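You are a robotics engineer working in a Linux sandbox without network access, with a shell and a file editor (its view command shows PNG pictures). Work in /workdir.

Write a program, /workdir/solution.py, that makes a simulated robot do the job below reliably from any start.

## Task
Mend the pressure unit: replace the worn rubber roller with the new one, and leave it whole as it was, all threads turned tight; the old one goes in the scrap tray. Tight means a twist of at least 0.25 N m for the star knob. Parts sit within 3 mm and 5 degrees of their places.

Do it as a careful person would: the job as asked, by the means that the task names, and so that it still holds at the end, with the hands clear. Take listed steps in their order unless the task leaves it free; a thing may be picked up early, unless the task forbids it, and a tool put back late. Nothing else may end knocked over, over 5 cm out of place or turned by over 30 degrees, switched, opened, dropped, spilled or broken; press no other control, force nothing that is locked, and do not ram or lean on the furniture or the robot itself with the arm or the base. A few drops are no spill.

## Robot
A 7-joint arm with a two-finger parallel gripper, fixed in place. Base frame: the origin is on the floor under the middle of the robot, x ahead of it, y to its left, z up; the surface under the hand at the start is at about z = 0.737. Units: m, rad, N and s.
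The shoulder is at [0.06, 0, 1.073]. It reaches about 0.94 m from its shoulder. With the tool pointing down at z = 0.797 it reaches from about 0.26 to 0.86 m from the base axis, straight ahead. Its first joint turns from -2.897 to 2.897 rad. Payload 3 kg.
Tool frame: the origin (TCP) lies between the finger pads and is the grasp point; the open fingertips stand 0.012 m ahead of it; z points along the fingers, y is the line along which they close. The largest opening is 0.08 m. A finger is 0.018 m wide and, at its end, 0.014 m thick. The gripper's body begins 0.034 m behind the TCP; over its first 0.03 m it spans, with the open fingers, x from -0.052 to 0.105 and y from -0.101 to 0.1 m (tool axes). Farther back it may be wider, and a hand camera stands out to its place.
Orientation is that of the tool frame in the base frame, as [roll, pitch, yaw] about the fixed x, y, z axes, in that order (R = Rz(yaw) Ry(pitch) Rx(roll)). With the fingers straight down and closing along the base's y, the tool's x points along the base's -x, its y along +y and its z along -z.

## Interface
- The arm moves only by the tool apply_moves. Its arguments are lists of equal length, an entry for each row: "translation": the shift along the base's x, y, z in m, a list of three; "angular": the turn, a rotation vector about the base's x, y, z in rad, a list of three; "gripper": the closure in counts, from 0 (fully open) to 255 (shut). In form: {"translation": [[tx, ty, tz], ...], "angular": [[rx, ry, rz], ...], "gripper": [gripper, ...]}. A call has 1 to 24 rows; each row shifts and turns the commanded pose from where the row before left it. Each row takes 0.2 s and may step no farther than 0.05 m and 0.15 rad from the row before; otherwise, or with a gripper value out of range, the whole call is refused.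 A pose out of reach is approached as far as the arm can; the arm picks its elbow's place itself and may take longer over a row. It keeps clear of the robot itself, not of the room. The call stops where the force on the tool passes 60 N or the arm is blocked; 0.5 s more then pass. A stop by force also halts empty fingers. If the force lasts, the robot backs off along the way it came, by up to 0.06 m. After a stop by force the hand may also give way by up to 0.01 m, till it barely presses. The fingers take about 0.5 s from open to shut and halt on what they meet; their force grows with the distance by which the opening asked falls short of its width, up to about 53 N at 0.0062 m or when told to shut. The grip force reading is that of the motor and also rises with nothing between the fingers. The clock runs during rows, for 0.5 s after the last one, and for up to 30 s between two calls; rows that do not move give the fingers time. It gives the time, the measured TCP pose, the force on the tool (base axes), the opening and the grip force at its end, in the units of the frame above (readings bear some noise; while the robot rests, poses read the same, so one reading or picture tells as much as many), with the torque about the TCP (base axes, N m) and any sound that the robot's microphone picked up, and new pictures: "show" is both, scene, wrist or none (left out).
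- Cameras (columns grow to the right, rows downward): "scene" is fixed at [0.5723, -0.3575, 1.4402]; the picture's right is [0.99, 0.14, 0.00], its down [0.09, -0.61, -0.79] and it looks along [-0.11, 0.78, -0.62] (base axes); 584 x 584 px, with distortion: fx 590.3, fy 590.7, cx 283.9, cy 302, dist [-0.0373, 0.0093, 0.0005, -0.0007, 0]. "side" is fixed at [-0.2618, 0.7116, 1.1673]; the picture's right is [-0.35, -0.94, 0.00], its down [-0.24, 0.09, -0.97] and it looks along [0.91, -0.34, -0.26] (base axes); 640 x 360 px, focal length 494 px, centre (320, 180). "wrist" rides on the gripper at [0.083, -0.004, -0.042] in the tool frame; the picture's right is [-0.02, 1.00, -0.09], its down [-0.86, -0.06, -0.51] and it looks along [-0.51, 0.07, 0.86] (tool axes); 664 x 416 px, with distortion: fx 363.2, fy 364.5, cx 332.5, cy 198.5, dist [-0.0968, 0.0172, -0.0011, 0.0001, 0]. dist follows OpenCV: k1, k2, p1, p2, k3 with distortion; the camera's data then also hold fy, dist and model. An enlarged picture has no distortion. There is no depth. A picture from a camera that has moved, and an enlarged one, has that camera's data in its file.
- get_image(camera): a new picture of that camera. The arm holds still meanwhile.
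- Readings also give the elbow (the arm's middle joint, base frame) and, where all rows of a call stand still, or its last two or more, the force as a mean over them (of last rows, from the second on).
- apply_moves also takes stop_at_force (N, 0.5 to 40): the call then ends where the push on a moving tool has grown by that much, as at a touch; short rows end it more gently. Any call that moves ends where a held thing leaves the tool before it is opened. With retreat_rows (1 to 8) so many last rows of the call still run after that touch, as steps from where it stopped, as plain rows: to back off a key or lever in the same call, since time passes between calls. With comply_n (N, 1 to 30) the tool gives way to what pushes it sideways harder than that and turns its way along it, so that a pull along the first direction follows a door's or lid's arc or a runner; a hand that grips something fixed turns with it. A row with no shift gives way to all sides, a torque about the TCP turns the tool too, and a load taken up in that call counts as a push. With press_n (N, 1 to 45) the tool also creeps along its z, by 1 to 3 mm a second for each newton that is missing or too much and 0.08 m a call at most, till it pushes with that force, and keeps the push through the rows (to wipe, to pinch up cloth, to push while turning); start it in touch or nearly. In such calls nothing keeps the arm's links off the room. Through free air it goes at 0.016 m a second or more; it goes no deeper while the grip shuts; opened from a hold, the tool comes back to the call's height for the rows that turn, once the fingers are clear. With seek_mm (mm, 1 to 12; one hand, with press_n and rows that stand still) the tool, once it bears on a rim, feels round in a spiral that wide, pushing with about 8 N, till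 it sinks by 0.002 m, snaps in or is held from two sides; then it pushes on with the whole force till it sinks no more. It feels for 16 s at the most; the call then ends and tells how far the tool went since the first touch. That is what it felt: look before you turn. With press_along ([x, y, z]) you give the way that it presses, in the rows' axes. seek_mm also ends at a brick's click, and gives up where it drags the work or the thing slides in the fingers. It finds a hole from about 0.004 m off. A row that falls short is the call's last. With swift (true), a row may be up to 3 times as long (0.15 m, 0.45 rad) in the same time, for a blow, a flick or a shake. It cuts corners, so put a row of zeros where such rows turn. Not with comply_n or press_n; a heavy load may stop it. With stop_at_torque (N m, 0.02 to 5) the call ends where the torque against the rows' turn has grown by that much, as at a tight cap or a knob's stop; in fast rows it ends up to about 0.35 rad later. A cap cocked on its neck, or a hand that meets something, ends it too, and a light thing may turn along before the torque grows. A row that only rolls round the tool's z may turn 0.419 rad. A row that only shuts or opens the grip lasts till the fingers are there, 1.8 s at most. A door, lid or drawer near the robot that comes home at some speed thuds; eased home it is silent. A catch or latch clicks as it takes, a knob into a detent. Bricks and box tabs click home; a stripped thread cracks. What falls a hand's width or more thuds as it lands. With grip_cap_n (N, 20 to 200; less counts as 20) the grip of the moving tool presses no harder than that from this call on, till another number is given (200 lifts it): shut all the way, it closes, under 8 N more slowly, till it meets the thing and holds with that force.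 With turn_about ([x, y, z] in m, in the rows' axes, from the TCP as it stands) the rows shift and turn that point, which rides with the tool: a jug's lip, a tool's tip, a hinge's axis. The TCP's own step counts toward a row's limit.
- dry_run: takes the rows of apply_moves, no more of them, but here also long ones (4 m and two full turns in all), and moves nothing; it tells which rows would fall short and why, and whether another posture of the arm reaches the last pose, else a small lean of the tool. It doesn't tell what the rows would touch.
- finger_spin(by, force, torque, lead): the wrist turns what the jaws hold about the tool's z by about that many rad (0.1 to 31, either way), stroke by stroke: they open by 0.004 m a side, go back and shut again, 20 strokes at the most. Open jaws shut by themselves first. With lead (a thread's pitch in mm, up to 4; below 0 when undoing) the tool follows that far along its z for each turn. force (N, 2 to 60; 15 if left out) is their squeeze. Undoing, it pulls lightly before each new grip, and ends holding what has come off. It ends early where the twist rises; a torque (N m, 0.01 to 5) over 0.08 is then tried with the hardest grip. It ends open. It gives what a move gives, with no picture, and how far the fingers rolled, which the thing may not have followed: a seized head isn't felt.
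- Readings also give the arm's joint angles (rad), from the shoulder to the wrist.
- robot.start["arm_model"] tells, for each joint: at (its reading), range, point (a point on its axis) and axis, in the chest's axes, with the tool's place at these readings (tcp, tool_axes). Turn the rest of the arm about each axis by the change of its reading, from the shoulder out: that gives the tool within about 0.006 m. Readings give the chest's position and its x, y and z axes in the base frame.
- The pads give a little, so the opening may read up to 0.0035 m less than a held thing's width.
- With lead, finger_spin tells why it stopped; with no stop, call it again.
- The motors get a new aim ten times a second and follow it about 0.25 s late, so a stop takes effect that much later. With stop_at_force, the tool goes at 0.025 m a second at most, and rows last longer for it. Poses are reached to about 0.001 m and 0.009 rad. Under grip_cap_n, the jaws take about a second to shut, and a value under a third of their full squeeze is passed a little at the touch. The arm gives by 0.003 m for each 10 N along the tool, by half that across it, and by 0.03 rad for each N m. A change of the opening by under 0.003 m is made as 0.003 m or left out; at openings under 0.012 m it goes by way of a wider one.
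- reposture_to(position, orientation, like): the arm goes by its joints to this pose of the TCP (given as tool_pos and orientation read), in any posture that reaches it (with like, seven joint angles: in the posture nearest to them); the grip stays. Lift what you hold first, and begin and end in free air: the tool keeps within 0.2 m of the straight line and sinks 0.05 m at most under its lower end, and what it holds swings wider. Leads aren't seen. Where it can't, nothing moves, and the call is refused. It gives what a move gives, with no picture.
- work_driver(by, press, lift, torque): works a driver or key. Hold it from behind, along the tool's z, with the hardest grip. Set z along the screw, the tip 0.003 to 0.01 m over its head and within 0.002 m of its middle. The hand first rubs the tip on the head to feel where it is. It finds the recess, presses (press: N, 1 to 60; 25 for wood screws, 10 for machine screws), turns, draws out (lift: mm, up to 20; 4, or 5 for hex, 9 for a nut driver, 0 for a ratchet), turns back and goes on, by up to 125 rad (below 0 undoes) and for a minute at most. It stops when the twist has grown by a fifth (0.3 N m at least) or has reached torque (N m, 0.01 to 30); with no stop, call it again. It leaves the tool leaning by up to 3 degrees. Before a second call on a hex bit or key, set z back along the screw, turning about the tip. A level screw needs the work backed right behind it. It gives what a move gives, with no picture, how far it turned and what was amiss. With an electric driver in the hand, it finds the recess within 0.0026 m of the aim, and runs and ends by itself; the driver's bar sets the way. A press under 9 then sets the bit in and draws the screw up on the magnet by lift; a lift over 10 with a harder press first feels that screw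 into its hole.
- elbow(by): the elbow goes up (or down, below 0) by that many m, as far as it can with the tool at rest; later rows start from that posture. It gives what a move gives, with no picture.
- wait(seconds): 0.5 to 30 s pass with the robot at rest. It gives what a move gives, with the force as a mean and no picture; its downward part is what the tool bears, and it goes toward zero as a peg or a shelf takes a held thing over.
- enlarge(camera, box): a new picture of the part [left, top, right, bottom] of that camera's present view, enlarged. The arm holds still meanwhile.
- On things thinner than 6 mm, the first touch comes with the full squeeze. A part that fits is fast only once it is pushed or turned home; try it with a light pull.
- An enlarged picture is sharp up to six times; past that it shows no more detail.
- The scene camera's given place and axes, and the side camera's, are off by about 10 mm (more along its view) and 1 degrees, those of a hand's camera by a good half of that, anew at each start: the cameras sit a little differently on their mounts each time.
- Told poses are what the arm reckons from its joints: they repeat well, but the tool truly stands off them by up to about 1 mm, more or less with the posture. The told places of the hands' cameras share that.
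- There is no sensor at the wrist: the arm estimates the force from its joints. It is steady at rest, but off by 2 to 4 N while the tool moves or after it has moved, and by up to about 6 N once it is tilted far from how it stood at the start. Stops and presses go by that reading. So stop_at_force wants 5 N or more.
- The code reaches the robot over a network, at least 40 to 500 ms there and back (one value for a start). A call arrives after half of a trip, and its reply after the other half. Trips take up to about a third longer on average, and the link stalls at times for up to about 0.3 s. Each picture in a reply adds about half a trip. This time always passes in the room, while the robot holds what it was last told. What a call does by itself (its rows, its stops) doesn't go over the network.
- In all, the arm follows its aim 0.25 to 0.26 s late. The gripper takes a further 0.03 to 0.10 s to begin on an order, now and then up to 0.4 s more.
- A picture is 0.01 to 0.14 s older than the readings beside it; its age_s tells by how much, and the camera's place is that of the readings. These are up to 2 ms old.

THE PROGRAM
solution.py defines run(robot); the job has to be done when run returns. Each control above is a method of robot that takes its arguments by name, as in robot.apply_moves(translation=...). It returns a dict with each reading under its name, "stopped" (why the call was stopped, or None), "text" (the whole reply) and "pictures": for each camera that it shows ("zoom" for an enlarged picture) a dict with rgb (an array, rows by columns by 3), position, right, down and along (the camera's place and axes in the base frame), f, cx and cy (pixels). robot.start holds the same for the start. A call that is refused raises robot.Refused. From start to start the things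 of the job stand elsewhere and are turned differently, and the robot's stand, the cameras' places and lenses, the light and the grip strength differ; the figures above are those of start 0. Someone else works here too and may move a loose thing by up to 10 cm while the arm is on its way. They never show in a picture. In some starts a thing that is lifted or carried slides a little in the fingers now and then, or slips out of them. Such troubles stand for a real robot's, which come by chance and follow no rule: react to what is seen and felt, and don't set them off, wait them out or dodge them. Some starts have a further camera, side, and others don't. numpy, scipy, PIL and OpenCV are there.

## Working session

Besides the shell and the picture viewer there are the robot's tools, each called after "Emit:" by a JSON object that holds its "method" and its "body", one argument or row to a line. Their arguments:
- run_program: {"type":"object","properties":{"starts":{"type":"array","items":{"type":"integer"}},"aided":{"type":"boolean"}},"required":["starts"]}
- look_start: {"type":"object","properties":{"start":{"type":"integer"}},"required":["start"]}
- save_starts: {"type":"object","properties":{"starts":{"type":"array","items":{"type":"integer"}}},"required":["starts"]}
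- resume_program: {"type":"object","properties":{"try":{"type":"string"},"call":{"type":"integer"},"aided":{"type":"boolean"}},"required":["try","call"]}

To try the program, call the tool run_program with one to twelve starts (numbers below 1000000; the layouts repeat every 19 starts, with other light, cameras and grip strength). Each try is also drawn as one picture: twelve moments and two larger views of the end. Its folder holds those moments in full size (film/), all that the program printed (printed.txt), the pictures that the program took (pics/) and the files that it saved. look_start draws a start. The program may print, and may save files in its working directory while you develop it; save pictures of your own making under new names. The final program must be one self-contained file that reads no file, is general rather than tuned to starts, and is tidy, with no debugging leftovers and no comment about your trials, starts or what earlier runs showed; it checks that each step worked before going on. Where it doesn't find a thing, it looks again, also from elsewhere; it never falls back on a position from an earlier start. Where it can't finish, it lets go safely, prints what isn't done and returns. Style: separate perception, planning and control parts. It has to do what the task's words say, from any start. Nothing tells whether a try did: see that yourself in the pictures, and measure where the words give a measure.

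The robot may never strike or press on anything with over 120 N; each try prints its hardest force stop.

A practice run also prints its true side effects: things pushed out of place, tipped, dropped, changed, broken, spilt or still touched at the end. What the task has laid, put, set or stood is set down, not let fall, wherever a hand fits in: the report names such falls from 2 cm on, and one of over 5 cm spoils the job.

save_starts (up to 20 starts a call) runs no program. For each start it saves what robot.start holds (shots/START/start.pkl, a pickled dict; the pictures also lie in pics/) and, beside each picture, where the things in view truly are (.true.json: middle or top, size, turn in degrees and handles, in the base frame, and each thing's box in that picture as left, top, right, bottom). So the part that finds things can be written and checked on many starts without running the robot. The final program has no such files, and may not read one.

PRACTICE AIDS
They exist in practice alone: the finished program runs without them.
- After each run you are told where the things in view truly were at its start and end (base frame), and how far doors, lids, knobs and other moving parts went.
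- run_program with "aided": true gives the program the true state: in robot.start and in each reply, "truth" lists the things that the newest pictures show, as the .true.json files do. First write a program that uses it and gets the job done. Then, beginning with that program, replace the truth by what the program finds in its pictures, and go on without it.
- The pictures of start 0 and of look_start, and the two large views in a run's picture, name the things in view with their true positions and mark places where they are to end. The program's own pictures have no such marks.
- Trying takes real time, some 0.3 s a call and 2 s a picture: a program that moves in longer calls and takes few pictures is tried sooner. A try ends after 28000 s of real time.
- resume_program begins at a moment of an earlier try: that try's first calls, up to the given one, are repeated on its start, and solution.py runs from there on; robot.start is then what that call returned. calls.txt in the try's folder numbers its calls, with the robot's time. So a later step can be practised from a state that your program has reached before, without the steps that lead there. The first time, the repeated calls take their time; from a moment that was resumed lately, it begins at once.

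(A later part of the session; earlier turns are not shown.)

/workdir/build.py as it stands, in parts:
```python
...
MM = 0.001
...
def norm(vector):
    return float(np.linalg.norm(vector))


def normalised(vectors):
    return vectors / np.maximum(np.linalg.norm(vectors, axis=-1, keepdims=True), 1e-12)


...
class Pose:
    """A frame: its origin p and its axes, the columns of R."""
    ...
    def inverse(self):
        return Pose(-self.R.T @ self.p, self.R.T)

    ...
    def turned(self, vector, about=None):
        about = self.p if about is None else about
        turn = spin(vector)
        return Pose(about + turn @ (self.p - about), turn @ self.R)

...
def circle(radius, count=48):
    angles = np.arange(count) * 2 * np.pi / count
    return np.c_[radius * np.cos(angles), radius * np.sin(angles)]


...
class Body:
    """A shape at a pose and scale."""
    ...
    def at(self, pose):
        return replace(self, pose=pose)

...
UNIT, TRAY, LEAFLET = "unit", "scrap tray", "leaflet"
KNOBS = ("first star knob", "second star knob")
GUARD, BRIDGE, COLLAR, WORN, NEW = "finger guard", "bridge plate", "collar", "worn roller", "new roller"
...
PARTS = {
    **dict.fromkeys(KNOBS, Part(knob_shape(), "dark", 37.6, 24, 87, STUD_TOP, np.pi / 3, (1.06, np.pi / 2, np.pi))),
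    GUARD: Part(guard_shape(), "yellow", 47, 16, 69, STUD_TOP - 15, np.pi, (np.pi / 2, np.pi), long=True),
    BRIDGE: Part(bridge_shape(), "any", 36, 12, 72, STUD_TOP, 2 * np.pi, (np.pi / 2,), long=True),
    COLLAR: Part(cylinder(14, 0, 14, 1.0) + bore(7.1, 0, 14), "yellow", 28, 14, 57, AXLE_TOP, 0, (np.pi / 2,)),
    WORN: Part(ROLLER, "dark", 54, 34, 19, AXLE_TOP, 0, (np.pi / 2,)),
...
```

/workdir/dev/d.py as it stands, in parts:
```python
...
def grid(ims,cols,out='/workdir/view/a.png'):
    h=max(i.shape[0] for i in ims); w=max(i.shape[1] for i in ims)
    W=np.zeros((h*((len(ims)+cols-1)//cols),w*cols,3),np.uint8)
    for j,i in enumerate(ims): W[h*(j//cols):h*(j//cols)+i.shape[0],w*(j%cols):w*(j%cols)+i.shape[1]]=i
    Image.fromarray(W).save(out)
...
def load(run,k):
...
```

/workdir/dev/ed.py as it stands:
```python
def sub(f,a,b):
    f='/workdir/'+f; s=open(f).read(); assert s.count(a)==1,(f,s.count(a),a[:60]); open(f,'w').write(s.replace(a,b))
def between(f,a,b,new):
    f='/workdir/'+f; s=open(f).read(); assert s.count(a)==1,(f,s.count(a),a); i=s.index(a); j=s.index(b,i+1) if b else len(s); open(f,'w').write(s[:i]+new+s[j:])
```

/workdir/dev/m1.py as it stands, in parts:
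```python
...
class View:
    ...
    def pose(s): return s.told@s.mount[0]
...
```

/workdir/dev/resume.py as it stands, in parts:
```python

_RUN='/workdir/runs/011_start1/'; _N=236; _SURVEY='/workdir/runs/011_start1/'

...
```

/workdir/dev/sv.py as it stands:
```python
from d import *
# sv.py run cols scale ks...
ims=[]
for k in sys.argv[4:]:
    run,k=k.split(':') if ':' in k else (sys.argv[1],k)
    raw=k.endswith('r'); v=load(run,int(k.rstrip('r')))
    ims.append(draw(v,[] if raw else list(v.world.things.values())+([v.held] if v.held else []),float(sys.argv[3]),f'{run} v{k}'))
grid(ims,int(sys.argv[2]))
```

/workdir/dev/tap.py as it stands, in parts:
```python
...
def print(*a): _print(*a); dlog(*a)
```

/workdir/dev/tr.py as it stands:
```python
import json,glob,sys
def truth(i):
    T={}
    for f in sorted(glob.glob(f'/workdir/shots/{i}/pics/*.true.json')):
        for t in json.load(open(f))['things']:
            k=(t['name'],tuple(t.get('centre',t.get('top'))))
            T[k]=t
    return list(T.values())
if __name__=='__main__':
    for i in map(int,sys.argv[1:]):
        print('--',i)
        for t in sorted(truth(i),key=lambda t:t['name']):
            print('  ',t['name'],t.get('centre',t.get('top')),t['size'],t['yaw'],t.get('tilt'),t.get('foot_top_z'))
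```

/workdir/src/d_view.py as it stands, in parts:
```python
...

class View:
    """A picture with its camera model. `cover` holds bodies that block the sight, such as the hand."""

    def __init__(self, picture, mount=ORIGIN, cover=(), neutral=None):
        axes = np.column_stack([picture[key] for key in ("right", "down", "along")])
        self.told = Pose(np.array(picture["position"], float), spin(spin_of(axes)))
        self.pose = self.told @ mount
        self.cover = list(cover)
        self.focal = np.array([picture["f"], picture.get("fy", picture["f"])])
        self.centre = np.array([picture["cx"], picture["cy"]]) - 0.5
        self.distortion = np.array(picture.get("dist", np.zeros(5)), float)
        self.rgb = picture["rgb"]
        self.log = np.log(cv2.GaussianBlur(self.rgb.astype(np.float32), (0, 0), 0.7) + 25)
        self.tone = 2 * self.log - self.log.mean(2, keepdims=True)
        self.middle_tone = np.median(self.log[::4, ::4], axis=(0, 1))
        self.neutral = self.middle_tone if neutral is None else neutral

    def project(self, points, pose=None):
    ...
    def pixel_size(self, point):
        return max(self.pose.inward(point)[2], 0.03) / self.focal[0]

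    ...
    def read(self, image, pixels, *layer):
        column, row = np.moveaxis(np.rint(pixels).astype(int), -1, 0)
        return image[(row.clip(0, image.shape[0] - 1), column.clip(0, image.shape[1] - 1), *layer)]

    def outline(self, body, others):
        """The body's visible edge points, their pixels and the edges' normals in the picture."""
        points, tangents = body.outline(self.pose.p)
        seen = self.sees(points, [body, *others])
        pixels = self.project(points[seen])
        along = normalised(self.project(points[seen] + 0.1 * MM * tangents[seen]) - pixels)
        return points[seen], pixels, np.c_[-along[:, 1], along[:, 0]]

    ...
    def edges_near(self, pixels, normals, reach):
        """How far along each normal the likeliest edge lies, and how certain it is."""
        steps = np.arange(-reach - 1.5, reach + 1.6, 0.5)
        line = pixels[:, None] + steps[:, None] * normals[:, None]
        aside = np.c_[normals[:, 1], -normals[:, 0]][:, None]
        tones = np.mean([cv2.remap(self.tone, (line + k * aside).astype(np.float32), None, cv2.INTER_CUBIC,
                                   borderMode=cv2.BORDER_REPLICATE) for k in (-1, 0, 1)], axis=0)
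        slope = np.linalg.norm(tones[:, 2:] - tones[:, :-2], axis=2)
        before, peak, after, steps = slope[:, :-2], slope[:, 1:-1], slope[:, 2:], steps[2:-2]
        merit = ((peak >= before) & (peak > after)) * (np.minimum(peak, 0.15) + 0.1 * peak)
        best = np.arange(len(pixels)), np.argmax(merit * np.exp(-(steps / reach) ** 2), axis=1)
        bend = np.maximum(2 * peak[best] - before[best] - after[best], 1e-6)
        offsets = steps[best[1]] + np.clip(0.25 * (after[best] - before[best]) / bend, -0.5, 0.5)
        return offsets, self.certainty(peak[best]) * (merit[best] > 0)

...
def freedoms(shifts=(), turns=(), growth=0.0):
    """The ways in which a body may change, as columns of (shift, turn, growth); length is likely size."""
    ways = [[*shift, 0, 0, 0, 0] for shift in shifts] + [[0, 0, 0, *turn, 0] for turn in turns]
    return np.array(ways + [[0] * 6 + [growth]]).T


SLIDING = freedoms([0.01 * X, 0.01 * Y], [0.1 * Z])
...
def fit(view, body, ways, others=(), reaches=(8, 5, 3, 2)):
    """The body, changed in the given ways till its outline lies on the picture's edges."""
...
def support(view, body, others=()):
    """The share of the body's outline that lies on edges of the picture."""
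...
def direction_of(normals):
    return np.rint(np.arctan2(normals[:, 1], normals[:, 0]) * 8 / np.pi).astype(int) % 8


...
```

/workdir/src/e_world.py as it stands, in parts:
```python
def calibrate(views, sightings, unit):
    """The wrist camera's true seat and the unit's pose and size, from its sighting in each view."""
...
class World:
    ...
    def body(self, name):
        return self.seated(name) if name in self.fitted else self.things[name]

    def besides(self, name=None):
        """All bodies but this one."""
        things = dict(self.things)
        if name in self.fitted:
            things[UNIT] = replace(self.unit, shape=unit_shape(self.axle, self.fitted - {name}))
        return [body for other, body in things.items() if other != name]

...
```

```bash
cd /workdir; L=runs/012_start1/log.txt; sed -n '/== refit new/,/== refit collar/p' $L | cut -c1-200 | sed 's/stopped in row/STOP/; s/: the force.*//'; sed -n '/== refit collar/,$p' $L | grep -E "conv|^  v" | cut -c1-70 | paste -sd' ' | sed 's/ \* convincing collar//g' | cut -c1-700; tail -22 $L | cut -c1-170
```

```text
== refit new roller call 251 t 461
  #252 t463 n7 d[-151.7   21.6   -3.7] a[ -0.1   0.1 -23.1] g53  -> p[296.5 628.9 810.5] y-117.5 F[-1.5 -0.1  0.4] T-0.11 w63.4 q0.19  
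  #253 t464 n1 d[0. 0. 0.] a[0. 0. 0.] g53 {'show': 'wrist'} -> p[297.  628.5 810.2] y-117.4 F[-1.6  0.1  0.6] T-0.09 w63.4 q0.19  
  v11
  * convincing new roller True q0.59 c0.85 [296.8 629.3 738.1] y3.04 t0.0 s0.950
  #254 t466 n2 d[  0.2   0.6 -18.2] a[0. 0. 0.] g53  -> p[296.9 629.1 793.2] y-117.4 F[-1.7  0.4  2.2] T-0.08 w63.4 q0.19  
  #255 t467 n5 d[  0.    0.  -21.8] a[0. 0. 0.] g53 {'stop_at_force': 10} -> p[296.7 628.7 769.8] y-117.4 F[-2.1  1.   1.6] T0.04 w63.4 q0.19  
  #256 t468 n1 d[0.  0.4 0.4] a[ 0.  -0.2 -0.1] g53  -> p[297.2 629.  770.1] y-117.4 F[-2.4  1.   1. ] T0.0 w63.4 q0.19  
  #257 t469 n1 d[-0.3  0.2  0.2] a[ 0.  -0.2 -0.1] g53  -> p[297.  629.  770.3] y-117.9 F[-2.4  1.2  1.1] T-0.02 w63.4 q0.21  
  #258 t470 n2 d[0. 0. 0.] a[0. 0. 0.] g255  -> p[296.9 629.9 770.6] y-117.9 F[-2.4  0.6  1.2] T0.05 w50.9 q0.21  
  #259 t474 n16 d[-277.2   35.    98.4] a[ -0.2   0.1 -30.7] g255  -> p[ 18.7 664.7 869.3] y-148.1 F[-2.5  1.   0.2] T-0.01 w50.9 q1.12  
  #260 t475 n1 d[0. 0. 0.] a[0. 0. 0.] g255 {'show': 'wrist'} -> p[ 19.1 664.8 868.9] y-148.6 F[-2.3  1.4  0.4] T-0.09 w50.9 q1.13  
  v12
  * convincing unit True q0.71 c1.00 [104.8 606.3 738.1] y2.22 t0.0 s0.950
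  * load 0.64 ['0.98 [-0.4 -0.1  0.8] [ 0.  -0.4 -0.7]']
  #261 t477 n5 d[ 36.2 -59.3 -13.1] a[-0.  -0.  -0.2] g255  -> p[ 55.9 605.3 856.5] y-148.6 F[-1.9  1.9  1.6] T0.01 w50.9 q1.08  
  #262 t478 n1 d[ 0.  0. -5.] a[0. 0. 0.] g255  -> p[ 56.  605.2 850.9] y-148.6 F[-2.5  1.4  2.6] T0.05 w50.9 q1.08  
  #263 t479 n1 d[-0.  -0.3 -0.2] a[ 0.1  0.  -0.1] g255  -> p[ 55.9 605.1 850.9] y-148.6 F[-2.4  1.4  2.6] T0.06 w50.9 q1.08  
  #264 t480 n1 d[ 0.  -0.3 -0.2] a[ 0.1  0.  -0.1] g255  -> p[ 56.  605.1 850.9] y-148.6 F[-2.5  1.4  2.7] T0.05 w50.9 q1.08  
  #265 t480 n1 d[-0.  -0.3 -0.2] a[ 0.2 -0.1 -0.1] g255  -> p[ 56.  604.7 850.5] y-148.6 F[-2.4  1.3  2.8] T0.03 w50.9 q1.08  
  #266 t482 n17 d[  0.    0.  -65.8] a[0. 0. 0.] g255 {'stop_at_force': 10} -> p[ 56.  604.4 846.3] y-148.6 F[-2.4  0.7  3. ] T0.07 w50.9 q1.08 STOP 4
  #267 t485 n13 d[0. 0. 0.] a[-0. -0. -0.] g255 {'press_n': 10} -> p[ 56.1 604.1 831.3] y-148.5 F[ 0.5 -0.8  3.5] T0.0 w50.9 q1.09  
  #268 t488 n12 d[  0.    0.  -46.6] a[0. 0. 0.] g255 {'stop_at_force': 10} -> p[ 56.1 604.3 788.8] y-148.6 F[0.2 0.6 1.8] T0.02 w50.9 q1.10 STOP 12
  * lower_onto_pin new roller left 0.1 home [ 56.  604.7 788.7]
  #269 t490 n2 d[0. 0. 0.] a[0. 0. 0.] g53  -> p[ 56.1 604.3 788.8] y-148.6 F[-0.9  1.4  1.9] T0.02 w63.8 q1.10  
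  #270 t491 n2 d[ 0.  0. 40.] a[0. 0. 0.] g53  -> p[ 56.3 604.3 827.8] y-148.6 F[-1.3 -0.2  0.1] T-0.07 w63.8 q1.10  
  #271 t492 n2 d[ 0.2  0.  39. ] a[-0. -0.  0.] g53  -> p[ 55.8 604.7 867.9] y-148.6 F[-2.   0.5 -0.2] T-0.04 w63.8 q1.09  
  #272 t493 n1 d[0. 0. 0.] a[0. 0. 0.] g53 {'show': 'wrist'} -> p[ 55.8 604.6 867.6] y-148.6 F[-1.9  0.5  0. ] T-0.04 w63.8 q1.09  
  v13
  * convincing unit True q0.73 c1.00 [105.6 605.7 738.1] y2.28 t0.0 s0.950
  * convincing new roller True q0.76 c0.90 [ 56.2 603.7 756.1] y1.78 t0.0 s0.950
  * height_on_pin new roller -0.06
new roller height -5.7609382907442e-05
== refit collar call 272 t 493
  v14   False q0.02 c0.00 [350.1 474.6 738.1] y-87.73 t0   False q0.56 c0.08 [296.7 460.2 738.1] y-87.75 t0   False q0.31 c0.07 [303.7 459.5 751.4] y-29.94 t9   False q0.30 c0.21 [298.9 458.3 751.4] y14.59 t90   False q0.26 c0.16 [302.1 444.8 751.4] y-163.20 t   False q0.25 c0.06 [298.9 445.8 751.4] y159.98 t9   False q0.20 c0.14 [303.2 458.5 751.4] y-18.37 t9   v15   False q0.22 c0.02 [297.  440.2 751.4] y-134.86 t   False q0.22 c0.02 [291.9 448.6 738.1] y-87.75 t0   False q0.18 c0.04 [282.7 447.3 751.4] y83.85 t90   False q0.18 c0.06 [295.7 445.5 751.4] y-100.57 t   False q0.18 c0.02 [299.6 447.2 751.4] y-74.96 t9   False q0.15 c0.02 [287.9 442.8 751.4] y108.85 t9   v16   False q0.88 c0.28
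  #323 t624 n1 d[-0.2  0.3 -0.6] a[ 0.2  0.1 -0.1] g132  -> p[663.4 241.4 751.4] y-132.5 F[-2.1  0.6  2.2] T0.03 w38.9 q-0.52  
  #324 t625 n2 d[0. 0. 0.] a[0. 0. 0.] g255  -> p[663.5 241.3 751.5] y-132.8 F[-2.1  0.7  2.3] T0.03 w0.0 q-0.52  
Trying again: the fingers missed the collar.
  #325 t626 n2 d[0. 0. 0.] a[0. 0. 0.] g217  -> p[663.5 241.3 751.5] y-132.8 F[-2.3  0.6  2.1] T0.02 w12.0 q-0.52  
  #326 t629 n11 d[ 0.1 -0.1 50.1] a[-0.  -0.  -0.3] g217 {'stop_at_force': 20} -> p[663.2 241.1 802.4] y-133.2 F[0.1 2.3 0.4] T-0.08 w12.0 q-0.52  
Traceback (most recent call last):
  File "solution.py", line 1481, in run
    try: _run(Tap(robot))
         ~~~~^^^^^^^^^^^^
  File "solution.py", line 1425, in run
    job.persist(job.refit, name)
    ~~~~~~~~~~~^^^^^^^^^^^^^^^^^
  File "solution.py", line 1504, in _skip
    if _S.get('go') or _line.startswith(f"== {step.__name__} {' '.join(a)}"): _S['go']=1; return _per2(j,step,*a)
                                                                                                 ~~~~~^^^^^^^^^^^
  File "solution.py", line 1476, in _per
    dlog('==',step.__name__,name,'call',_S['n'],'t',round(j.arm.reply['clock'])); _pk.dump(_state(j),open(f"state{_S['n']}.pkl",'wb')); return _persist(j,step,name)
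                                                                                                                                               ~~~~~~~~^^^^^^^^^^^^^
  File "solution.py", line 1415, in persist
    raise Trouble(f"the {name} defied all tries")
<run_path>.Trouble: the collar defied all tries
```

```bash
cd /workdir && L=runs/012_start1/log.txt; grep -B8 "convincing collar True" $L | grep -E "^  v|True" | paste -sd' ' | cut -c1-600; python dev/sv.py 012_start1 3 0.8 11 14r 15r 16r 17r 31; python - <<'E'
import sys; sys.path.insert(0,'/workdir/dev')
from d import *
for k in (13,14,15,16):
    v=load('012_start1',k); print(k,[(t['centre']) for t in v.st['truth'] if 'collar' in t['name']])
    b=Body(PARTS[COLLAR].shape,Pose(np.array([.2962,.4602,.738]),np.eye(3)),.95)
    t=v.read(v.log-v.middle_tone,v.project(b.skin+4*MM*normalised(b.middle-b.skin))); print(v.middle_tone,np.percentile(np.c_[t[:,0]-t[:,1],t[:,1]-t[:,2],t[:,1]],[25,50,75],axis=0).T.ravel())
E
```

```text
  v21   * convincing collar True q0.59 c1.00 [356.8 225.8 751.4] y-155.15 t90.0 s0.950   v22   * convincing collar True q0.90 c0.95 [479.8 251.7 751.4] y-153.07 t90.0 s0.950   v24   * convincing collar True q0.78 c0.52 [475.9 260.3 751.4] y29.85 t90.0 s0.950   v25   * convincing collar True q0.82 c0.94 [542.3 261.2 751.4] y25.27 t90.0 s0.950   v26   * convincing collar True q0.80 c0.91 [652.  213.2 751.4] y-171.23 t90.0 s0.950   v27   * convincing collar True q0.98 c1.00 [777.9 215.7 751.4] y9.45 t90.0 s0.950   v28   * convincing collar True q0.79 c1.00 [692.8 221.4 751.4] y85.06 t90.0 s0.950 
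13 [[0.352, 0.473, 0.744]]
[4.92 4.95 4.69] [-0.01 -0.01 -0.    0.02  0.03  0.03  0.02  0.04  0.04]
14 [[0.295, 0.46, 0.744]]
[4.92 4.96 4.68] [ 0.07  0.08  0.09 -0.02  0.03  0.08 -0.51 -0.4  -0.32]
15 [[0.295, 0.46, 0.744]]
[4.96 5.   4.73] [ 0.04  0.06  0.07 -0.11 -0.08  0.02 -0.67 -0.62 -0.39]
16 [[0.295, 0.46, 0.744]]
[4.93 4.97 4.74] [ 0.08  0.08  0.08  0.07  0.13  0.16 -0.4  -0.04  0.07]
```

View /workdir/view/a.png

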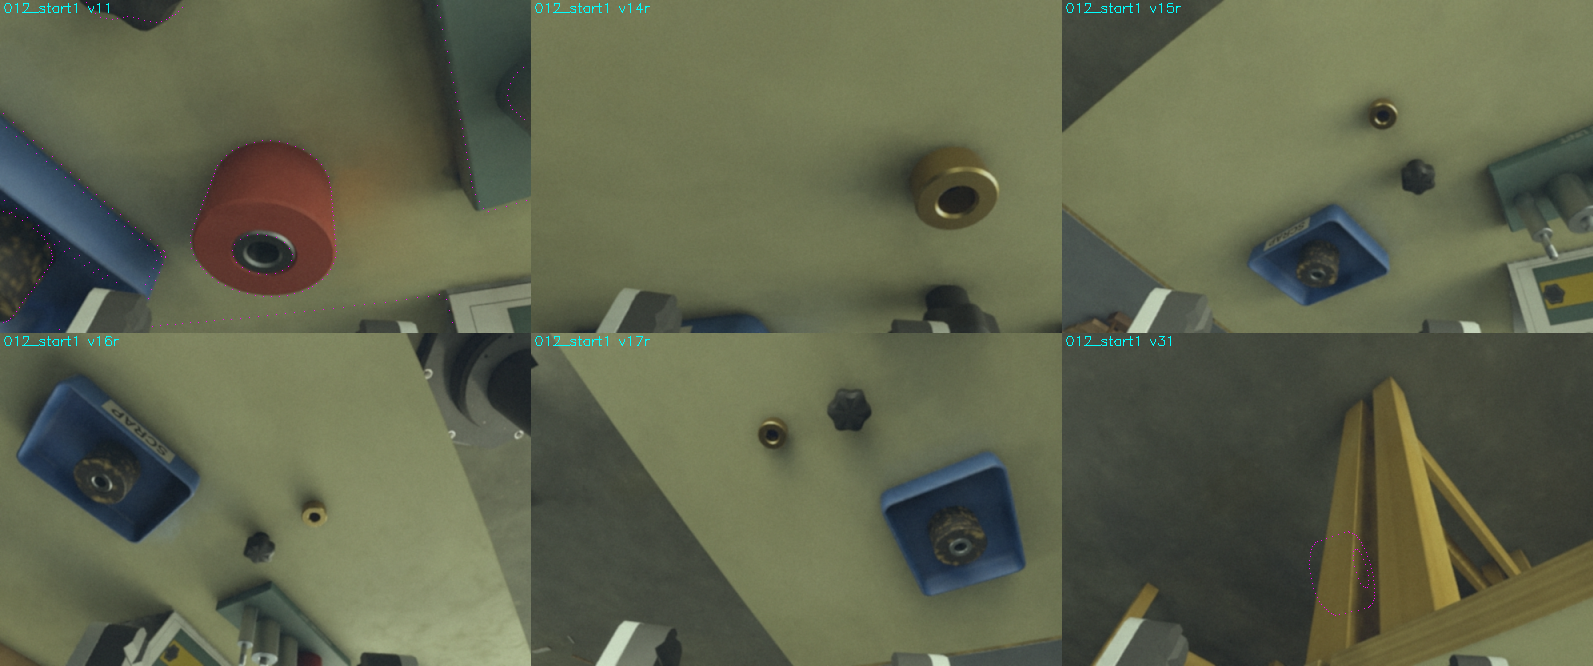

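```bash
cd /workdir && python - <<'E'
import sys; sys.path.insert(0,'/workdir/dev')
from d import *
ims=[]
for run,k,n,p in (('012_start1',11,NEW,None),('012_start1',14,COLLAR,[.2962,.4602,.738]),('011_start1',8,KNOBS[0],None),('011_start1',11,KNOBS[1],None),('012_start1',13,UNIT,None),('012_start1',12,UNIT,None)):
    v=load(run,k); w=v.world; b=w.body(n); o=w.besides(n)+([v.held] if v.held else [])
    if p: b=b.at(Pose(np.array(p),np.eye(3)))
    if k==11 and n in KNOBS: b=b.at(b.pose.turned(0.5*Z))
    b=fit(v,b,SLIDING,o,(14,10,6,3,2))
    P,px,nn=v.outline(b,o); off,wt=v.edges_near(px,nn,3); al=v.read(v.slopes,px,direction_of(nn))>0.8*v.read(v.slopes,px).max(1)
    print(n,len(P),'grain',round(v.grain,4),'wt',wt.mean().round(2),'al',al.mean().round(2),'off<1.2',(abs(off)<1.2).mean().round(2),'<2',(abs(off)<2).mean().round(2),round(support(v,b,o),2),round(v.pixel_size(b.middle)*1000,2))
    K=3 if n!=UNIT else 1.2; im=cv2.resize(v.rgb,None,fx=K,fy=K,interpolation=cv2.INTER_CUBIC)
    for q,f,t,a in zip(px,off,wt,al): cv2.circle(im,tuple(np.round((q+.5)*K-.5).astype(int).tolist()),1,(255,0,0) if abs(f)>1.2 else (0,0,255) if not a else (255,255,0) if t<0.6 else (0,255,0),-1)
    if n!=UNIT: c=(px.mean(0)*K).astype(int); im=im[max(c[1]-310,0):c[1]+290,max(c[0]-300,0):c[0]+300]
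    ims.append(im[:,:600] if n!=UNIT else im[:,100:700])
grid(ims,3)
E
```

```text
new roller 98 grain 0.0111 wt 1.0 al 1.0 off<1.2 0.58 <2 0.67 0.58 0.32
collar 80 grain 0.0086 wt 0.99 al 0.98 off<1.2 0.64 <2 0.94 0.61 0.26
first star knob 69 grain 0.011 wt 0.97 al 0.94 off<1.2 0.83 <2 0.99 0.74 0.36
second star knob 91 grain 0.0115 wt 0.92 al 0.95 off<1.2 0.85 <2 0.95 0.78 0.37
unit 524 grain 0.0099 wt 0.92 al 0.94 off<1.2 0.8 <2 0.96 0.72 0.43
unit 515 grain 0.0094 wt 0.86 al 0.91 off<1.2 0.84 <2 0.96 0.71 0.44
```

View /workdir/view/a.png

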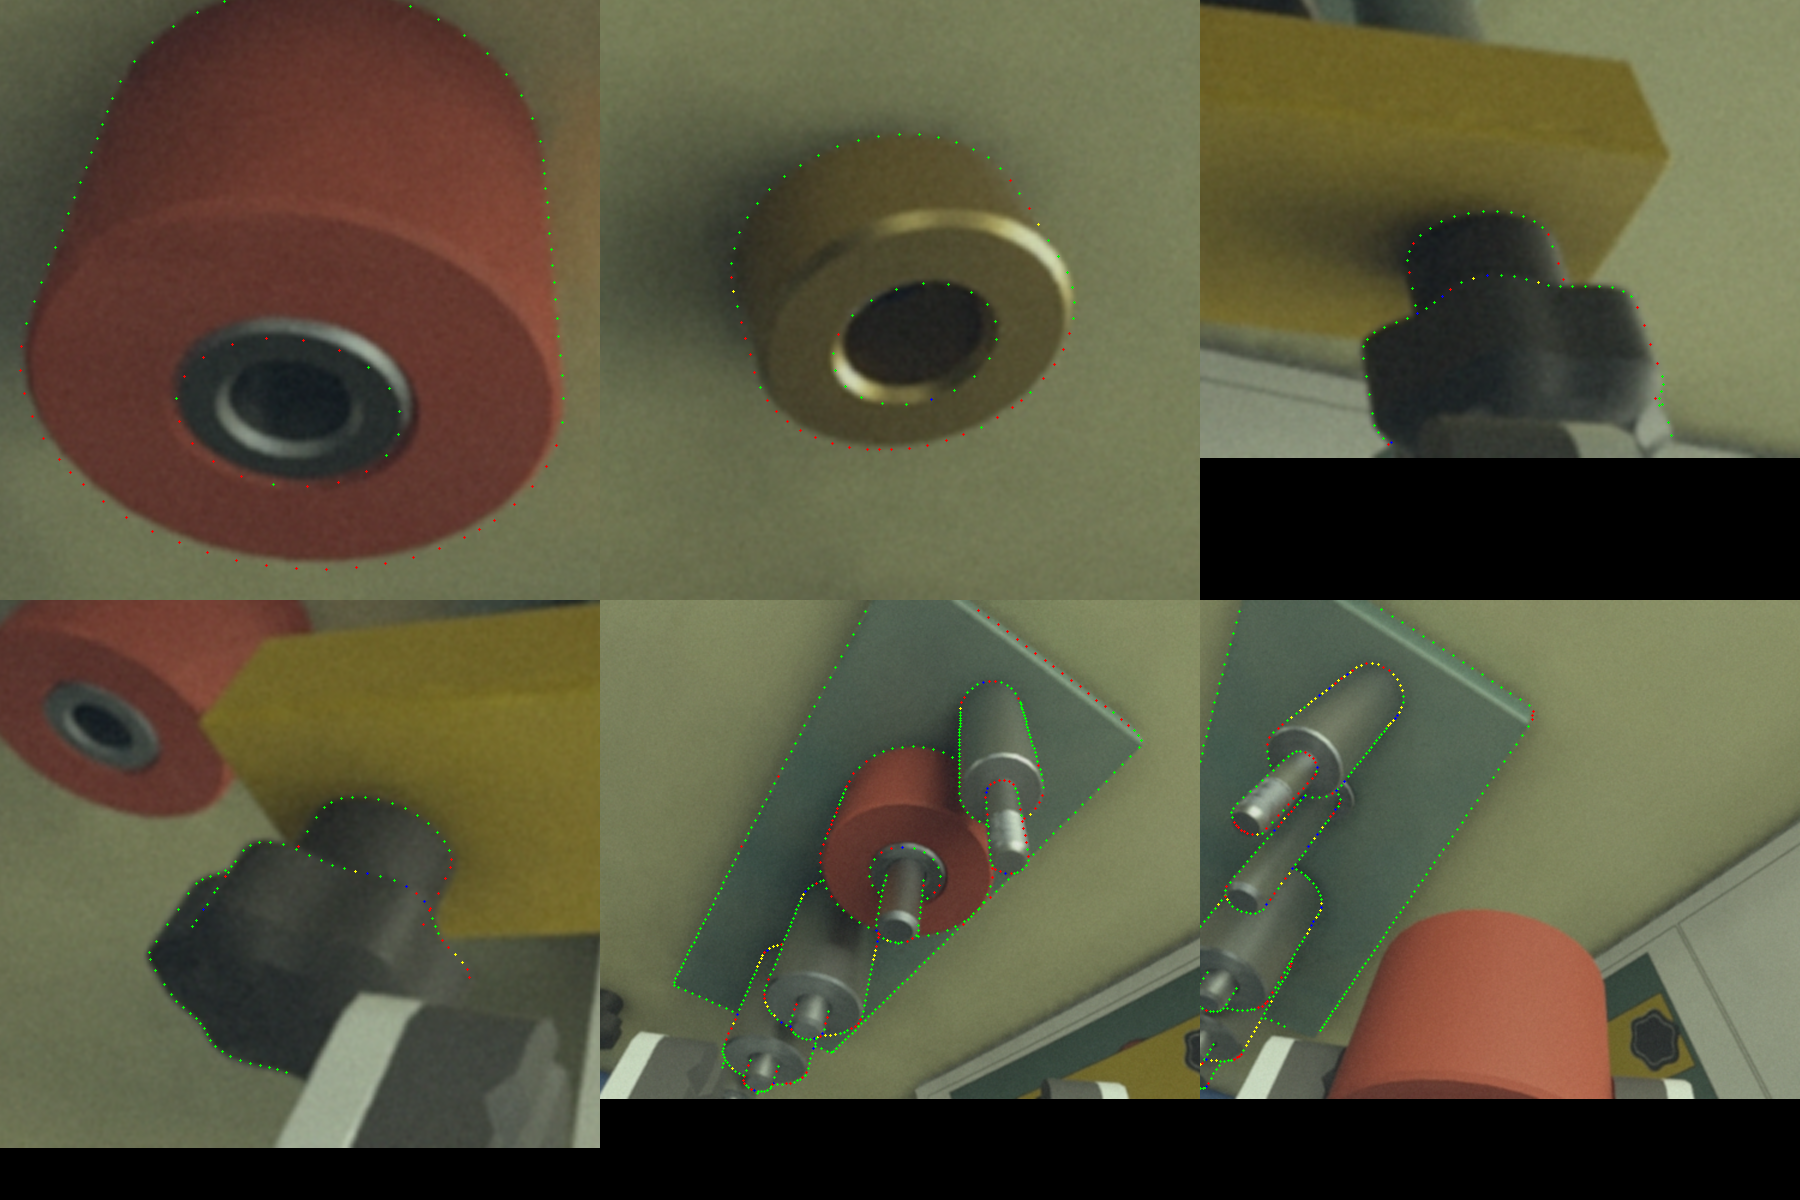

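```bash
cd /workdir && cat > dev/t4.py <<'E'
from d import *
W=freedoms([0.01*X,0.01*Y,0.002*Z],[0.1*Z])
for run,ks in (('011_start1',(8,11,13,15,17,19)),('012_start1',(12,13))):
    for k in ks:
        v=load(run,k); w=v.world; o=w.besides(UNIT)+([v.held] if v.held else [])
        b=fit(v,w.unit,W,o,(8,5,3,2,2)); print(k,b.pose.p*1000,round(support(v,b,o),2),end=' | ')
print()
for k,n,p in((11,NEW,None),(14,COLLAR,[.2962,.4602,.738])):
    v=load('012_start1',k); w=v.world; b=w.body(n); o=w.besides(n)
    if p: b=b.at(Pose(np.array(p),np.eye(3)))
    b=fit(v,b,W,o,(8,5,3,2,2)); print(k,b.pose.p*1000,round(support(v,b,o),2),end=' | ')
print()
for run in('011_start1','010_start1','010_start2','010_start5','010_start7','010_start9','010_start10'):
    last=load(run,7); V=[load(run,k) for k in range(6)]; u=last.world.unit
    S=[]
    for v in V:
        v.pose=v.told@Pose(*last.st['mount']); b=u.at(v.told@v.pose.inverse()@u.pose); v.pose=v.told; S.append(b)
    m,b=calibrate(V,S,u); print(run,m.p*1000,b.pose.p*1000,round(b.scale,4),np.array([(fit(v,b,W,(),(3,2,2)).pose.p-b.pose.p)[2]*1000 for v in V]),np.array([norm((fit(v,b,W,(),(3,2,2)).pose.p-b.pose.p)[:2])*1000 for v in V]))
E
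python dev/t4.py; python - <<'E'
import sys; sys.path.insert(0,'dev')
from ed import *
sub('src/d_view.py',"""        self.log = np.log(cv2.GaussianBlur(self.rgb.astype(np.float32), (0, 0), 0.7) + 25)
        self.tone = 2 * self.log - self.log.mean(2, keepdims=True)
""","""        self.light = cv2.GaussianBlur(self.rgb.astype(np.float32), (0, 0), 0.7) + 25
        self.log = np.log(self.light)
        self.tone = vivid(self.log)
""")
sub('src/d_view.py',"tones = np.mean([cv2.remap(self.tone,","light = np.mean([cv2.remap(self.light,")
sub('src/d_view.py',"np.linalg.norm(tones[:, 2:] - tones[:, :-2], axis=2)","np.linalg.norm(vivid((light[:, 2:] - light[:, :-2]) / light.mean(1, keepdims=True)), axis=2)")
sub('src/d_view.py',"class View:",'''def vivid(colours):
    """The same brightness with twice the colour contrast."""
    return 2 * colours - colours.mean(-1, keepdims=True)


class View:''')
E
python dev/t4.py; for i in 1 2 5 7 9 10; do python dev/tr.py $i | grep -E "guard|new" | awk '{printf "%s %s %s | ",$6,$(NF-1),$NF}'; echo; done
```

```text
8 [106.43 606.16 737.63] 0.7 | 11 [106.76 605.31 737.76] 0.74 | 13 [106.25 605.23 738.15] 0.83 | 15 [106.17 605.47 738.14] 0.89 | 17 [105.4  605.07 737.53] 0.8 | 19 [106.16 605.94 737.42] 0.78 | 12 [105.01 606.27 737.69] 0.7 | 13 [106.07 605.86 737.47] 0.77 | 
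11 [297.07 629.86 736.7 ] 0.99 | 14 [296.14 461.04 736.83] 0.83 | 
011_start1 [ 5.41 -0.73  5.03] [106.38 605.6  738.15] 0.9498 [-0.13  0.5  -0.68 -0.03 -0.46 -0.34] [0.06 0.28 0.51 0.1  0.48 0.46]
010_start1 [ 5.   -1.36  4.9 ] [106.2  605.51 737.41] 0.9513 [-0.24  0.37 -0.51  0.11 -0.34 -0.14] [0.06 0.28 0.28 0.14 0.37 0.21]
010_start2 [ 1.06 -8.06 -4.44] [281.54 679.95 734.04] 0.9438 [-0.41  0.2  -0.51 -0.14  0.13 -0.51] [0.19 0.2  0.22 0.23 0.45 0.64]
010_start5 [2.02 0.85 6.97] [176.23 614.07 730.65] 0.9587 [-0.29  0.08 -0.34  0.24  0.01 -0.36] [0.   0.12 0.35 2.53 0.14 0.17]
010_start7 [ 0.37 -1.37 -7.35] [468.53 430.32 734.58] 0.9623 [ 0.17 -0.54 -0.7  -0.05  0.32 -0.81] [0.09 0.4  0.41 0.29 0.46 0.15]
010_start9 [-5.18 -0.75 -4.83] [601.65 442.24 742.49] 0.9751 [-0.34  0.57 -0.57  0.1   0.66 -0.08] [0.2  0.3  0.38 0.19 0.41 0.36]
010_start10 [-2.61 -3.06  1.13] [262.7  714.84 731.24] 0.9128 [ 0.41 -0.11 -0.19  0.06  0.53 -0.79] [0.31 0.16 0.04 0.2  0.11 0.54]
8 [106.38 606.16 737.73] 0.73 | 11 [106.76 605.32 737.85] 0.74 | 13 [106.18 605.27 737.94] 0.86 | 15 [106.13 605.44 738.18] 0.89 | 17 [105.39 605.15 737.43] 0.81 | 19 [105.92 605.93 737.57] 0.8 | 12 [105.03 606.25 737.76] 0.71 | 13 [106.08 605.87 737.52] 0.77 | 
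11 [296.96 629.7  736.95] 0.99 | 14 [296.19 460.95 736.94] 0.89 | 
011_start1 [ 5.77 -0.77  4.52] [106.34 605.7  737.77] 0.9532 [-0.17  0.21 -0.73 -0.12 -0.56 -0.33] [0.12 0.11 0.31 0.08 0.46 0.58]
010_start1 [ 5.37 -1.68  4.55] [106.2  605.55 736.9 ] 0.9543 [-0.06  0.1  -0.54  0.07 -0.35 -0.02] [0.05 0.27 0.2  0.07 0.26 0.18]
010_start2 [ 1.06 -8.16 -5.26] [281.52 680.08 733.67] 0.9488 [-0.1   0.36 -0.68  0.01  0.01 -0.37] [0.09 0.25 0.25 0.03 0.29 0.32]
010_start5 [1.97 0.67 6.77] [176.2  614.09 730.5 ] 0.9602 [-0.24  0.07 -0.52  0.16 -0.02 -0.24] [0.05 0.2  0.35 2.44 0.16 0.16]
010_start7 [ 0.93 -1.62 -8.27] [468.52 430.37 733.76] 0.9677 [ 0.29 -0.39 -0.59  0.05  0.12 -0.62] [0.15 0.13 0.26 0.23 0.48 0.18]
010_start9 [-5.04 -0.86 -5.44] [601.7  442.33 742.23] 0.9787 [-0.31  0.04 -0.41  0.12  0.31 -0.14] [0.23 0.05 0.42 0.25 0.23 0.29]
010_start10 [-2.47 -3.2   0.29] [262.65 714.93 730.73] 0.9162 [ 0.28 -0.01 -0.23  0.33  0.18 -0.68] [0.23 0.02 0.08 0.41 0.09 0.35]
[0.222, [0.803, 0.82] | [0.052, [0.737, 0.773] | 
[0.221, [0.799, 0.816] | [0.051, [0.734, 0.77] | 
[0.222, [0.797, 0.814] | [0.052, [0.731, 0.767] | 
[0.226, [0.801, 0.818] | [0.053, [0.733, 0.77] | 
[0.227, [0.81, 0.827] | [0.053, [0.742, 0.779] | 
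[0.215, [0.795, 0.811] | [0.05, [0.731, 0.766] | 
```

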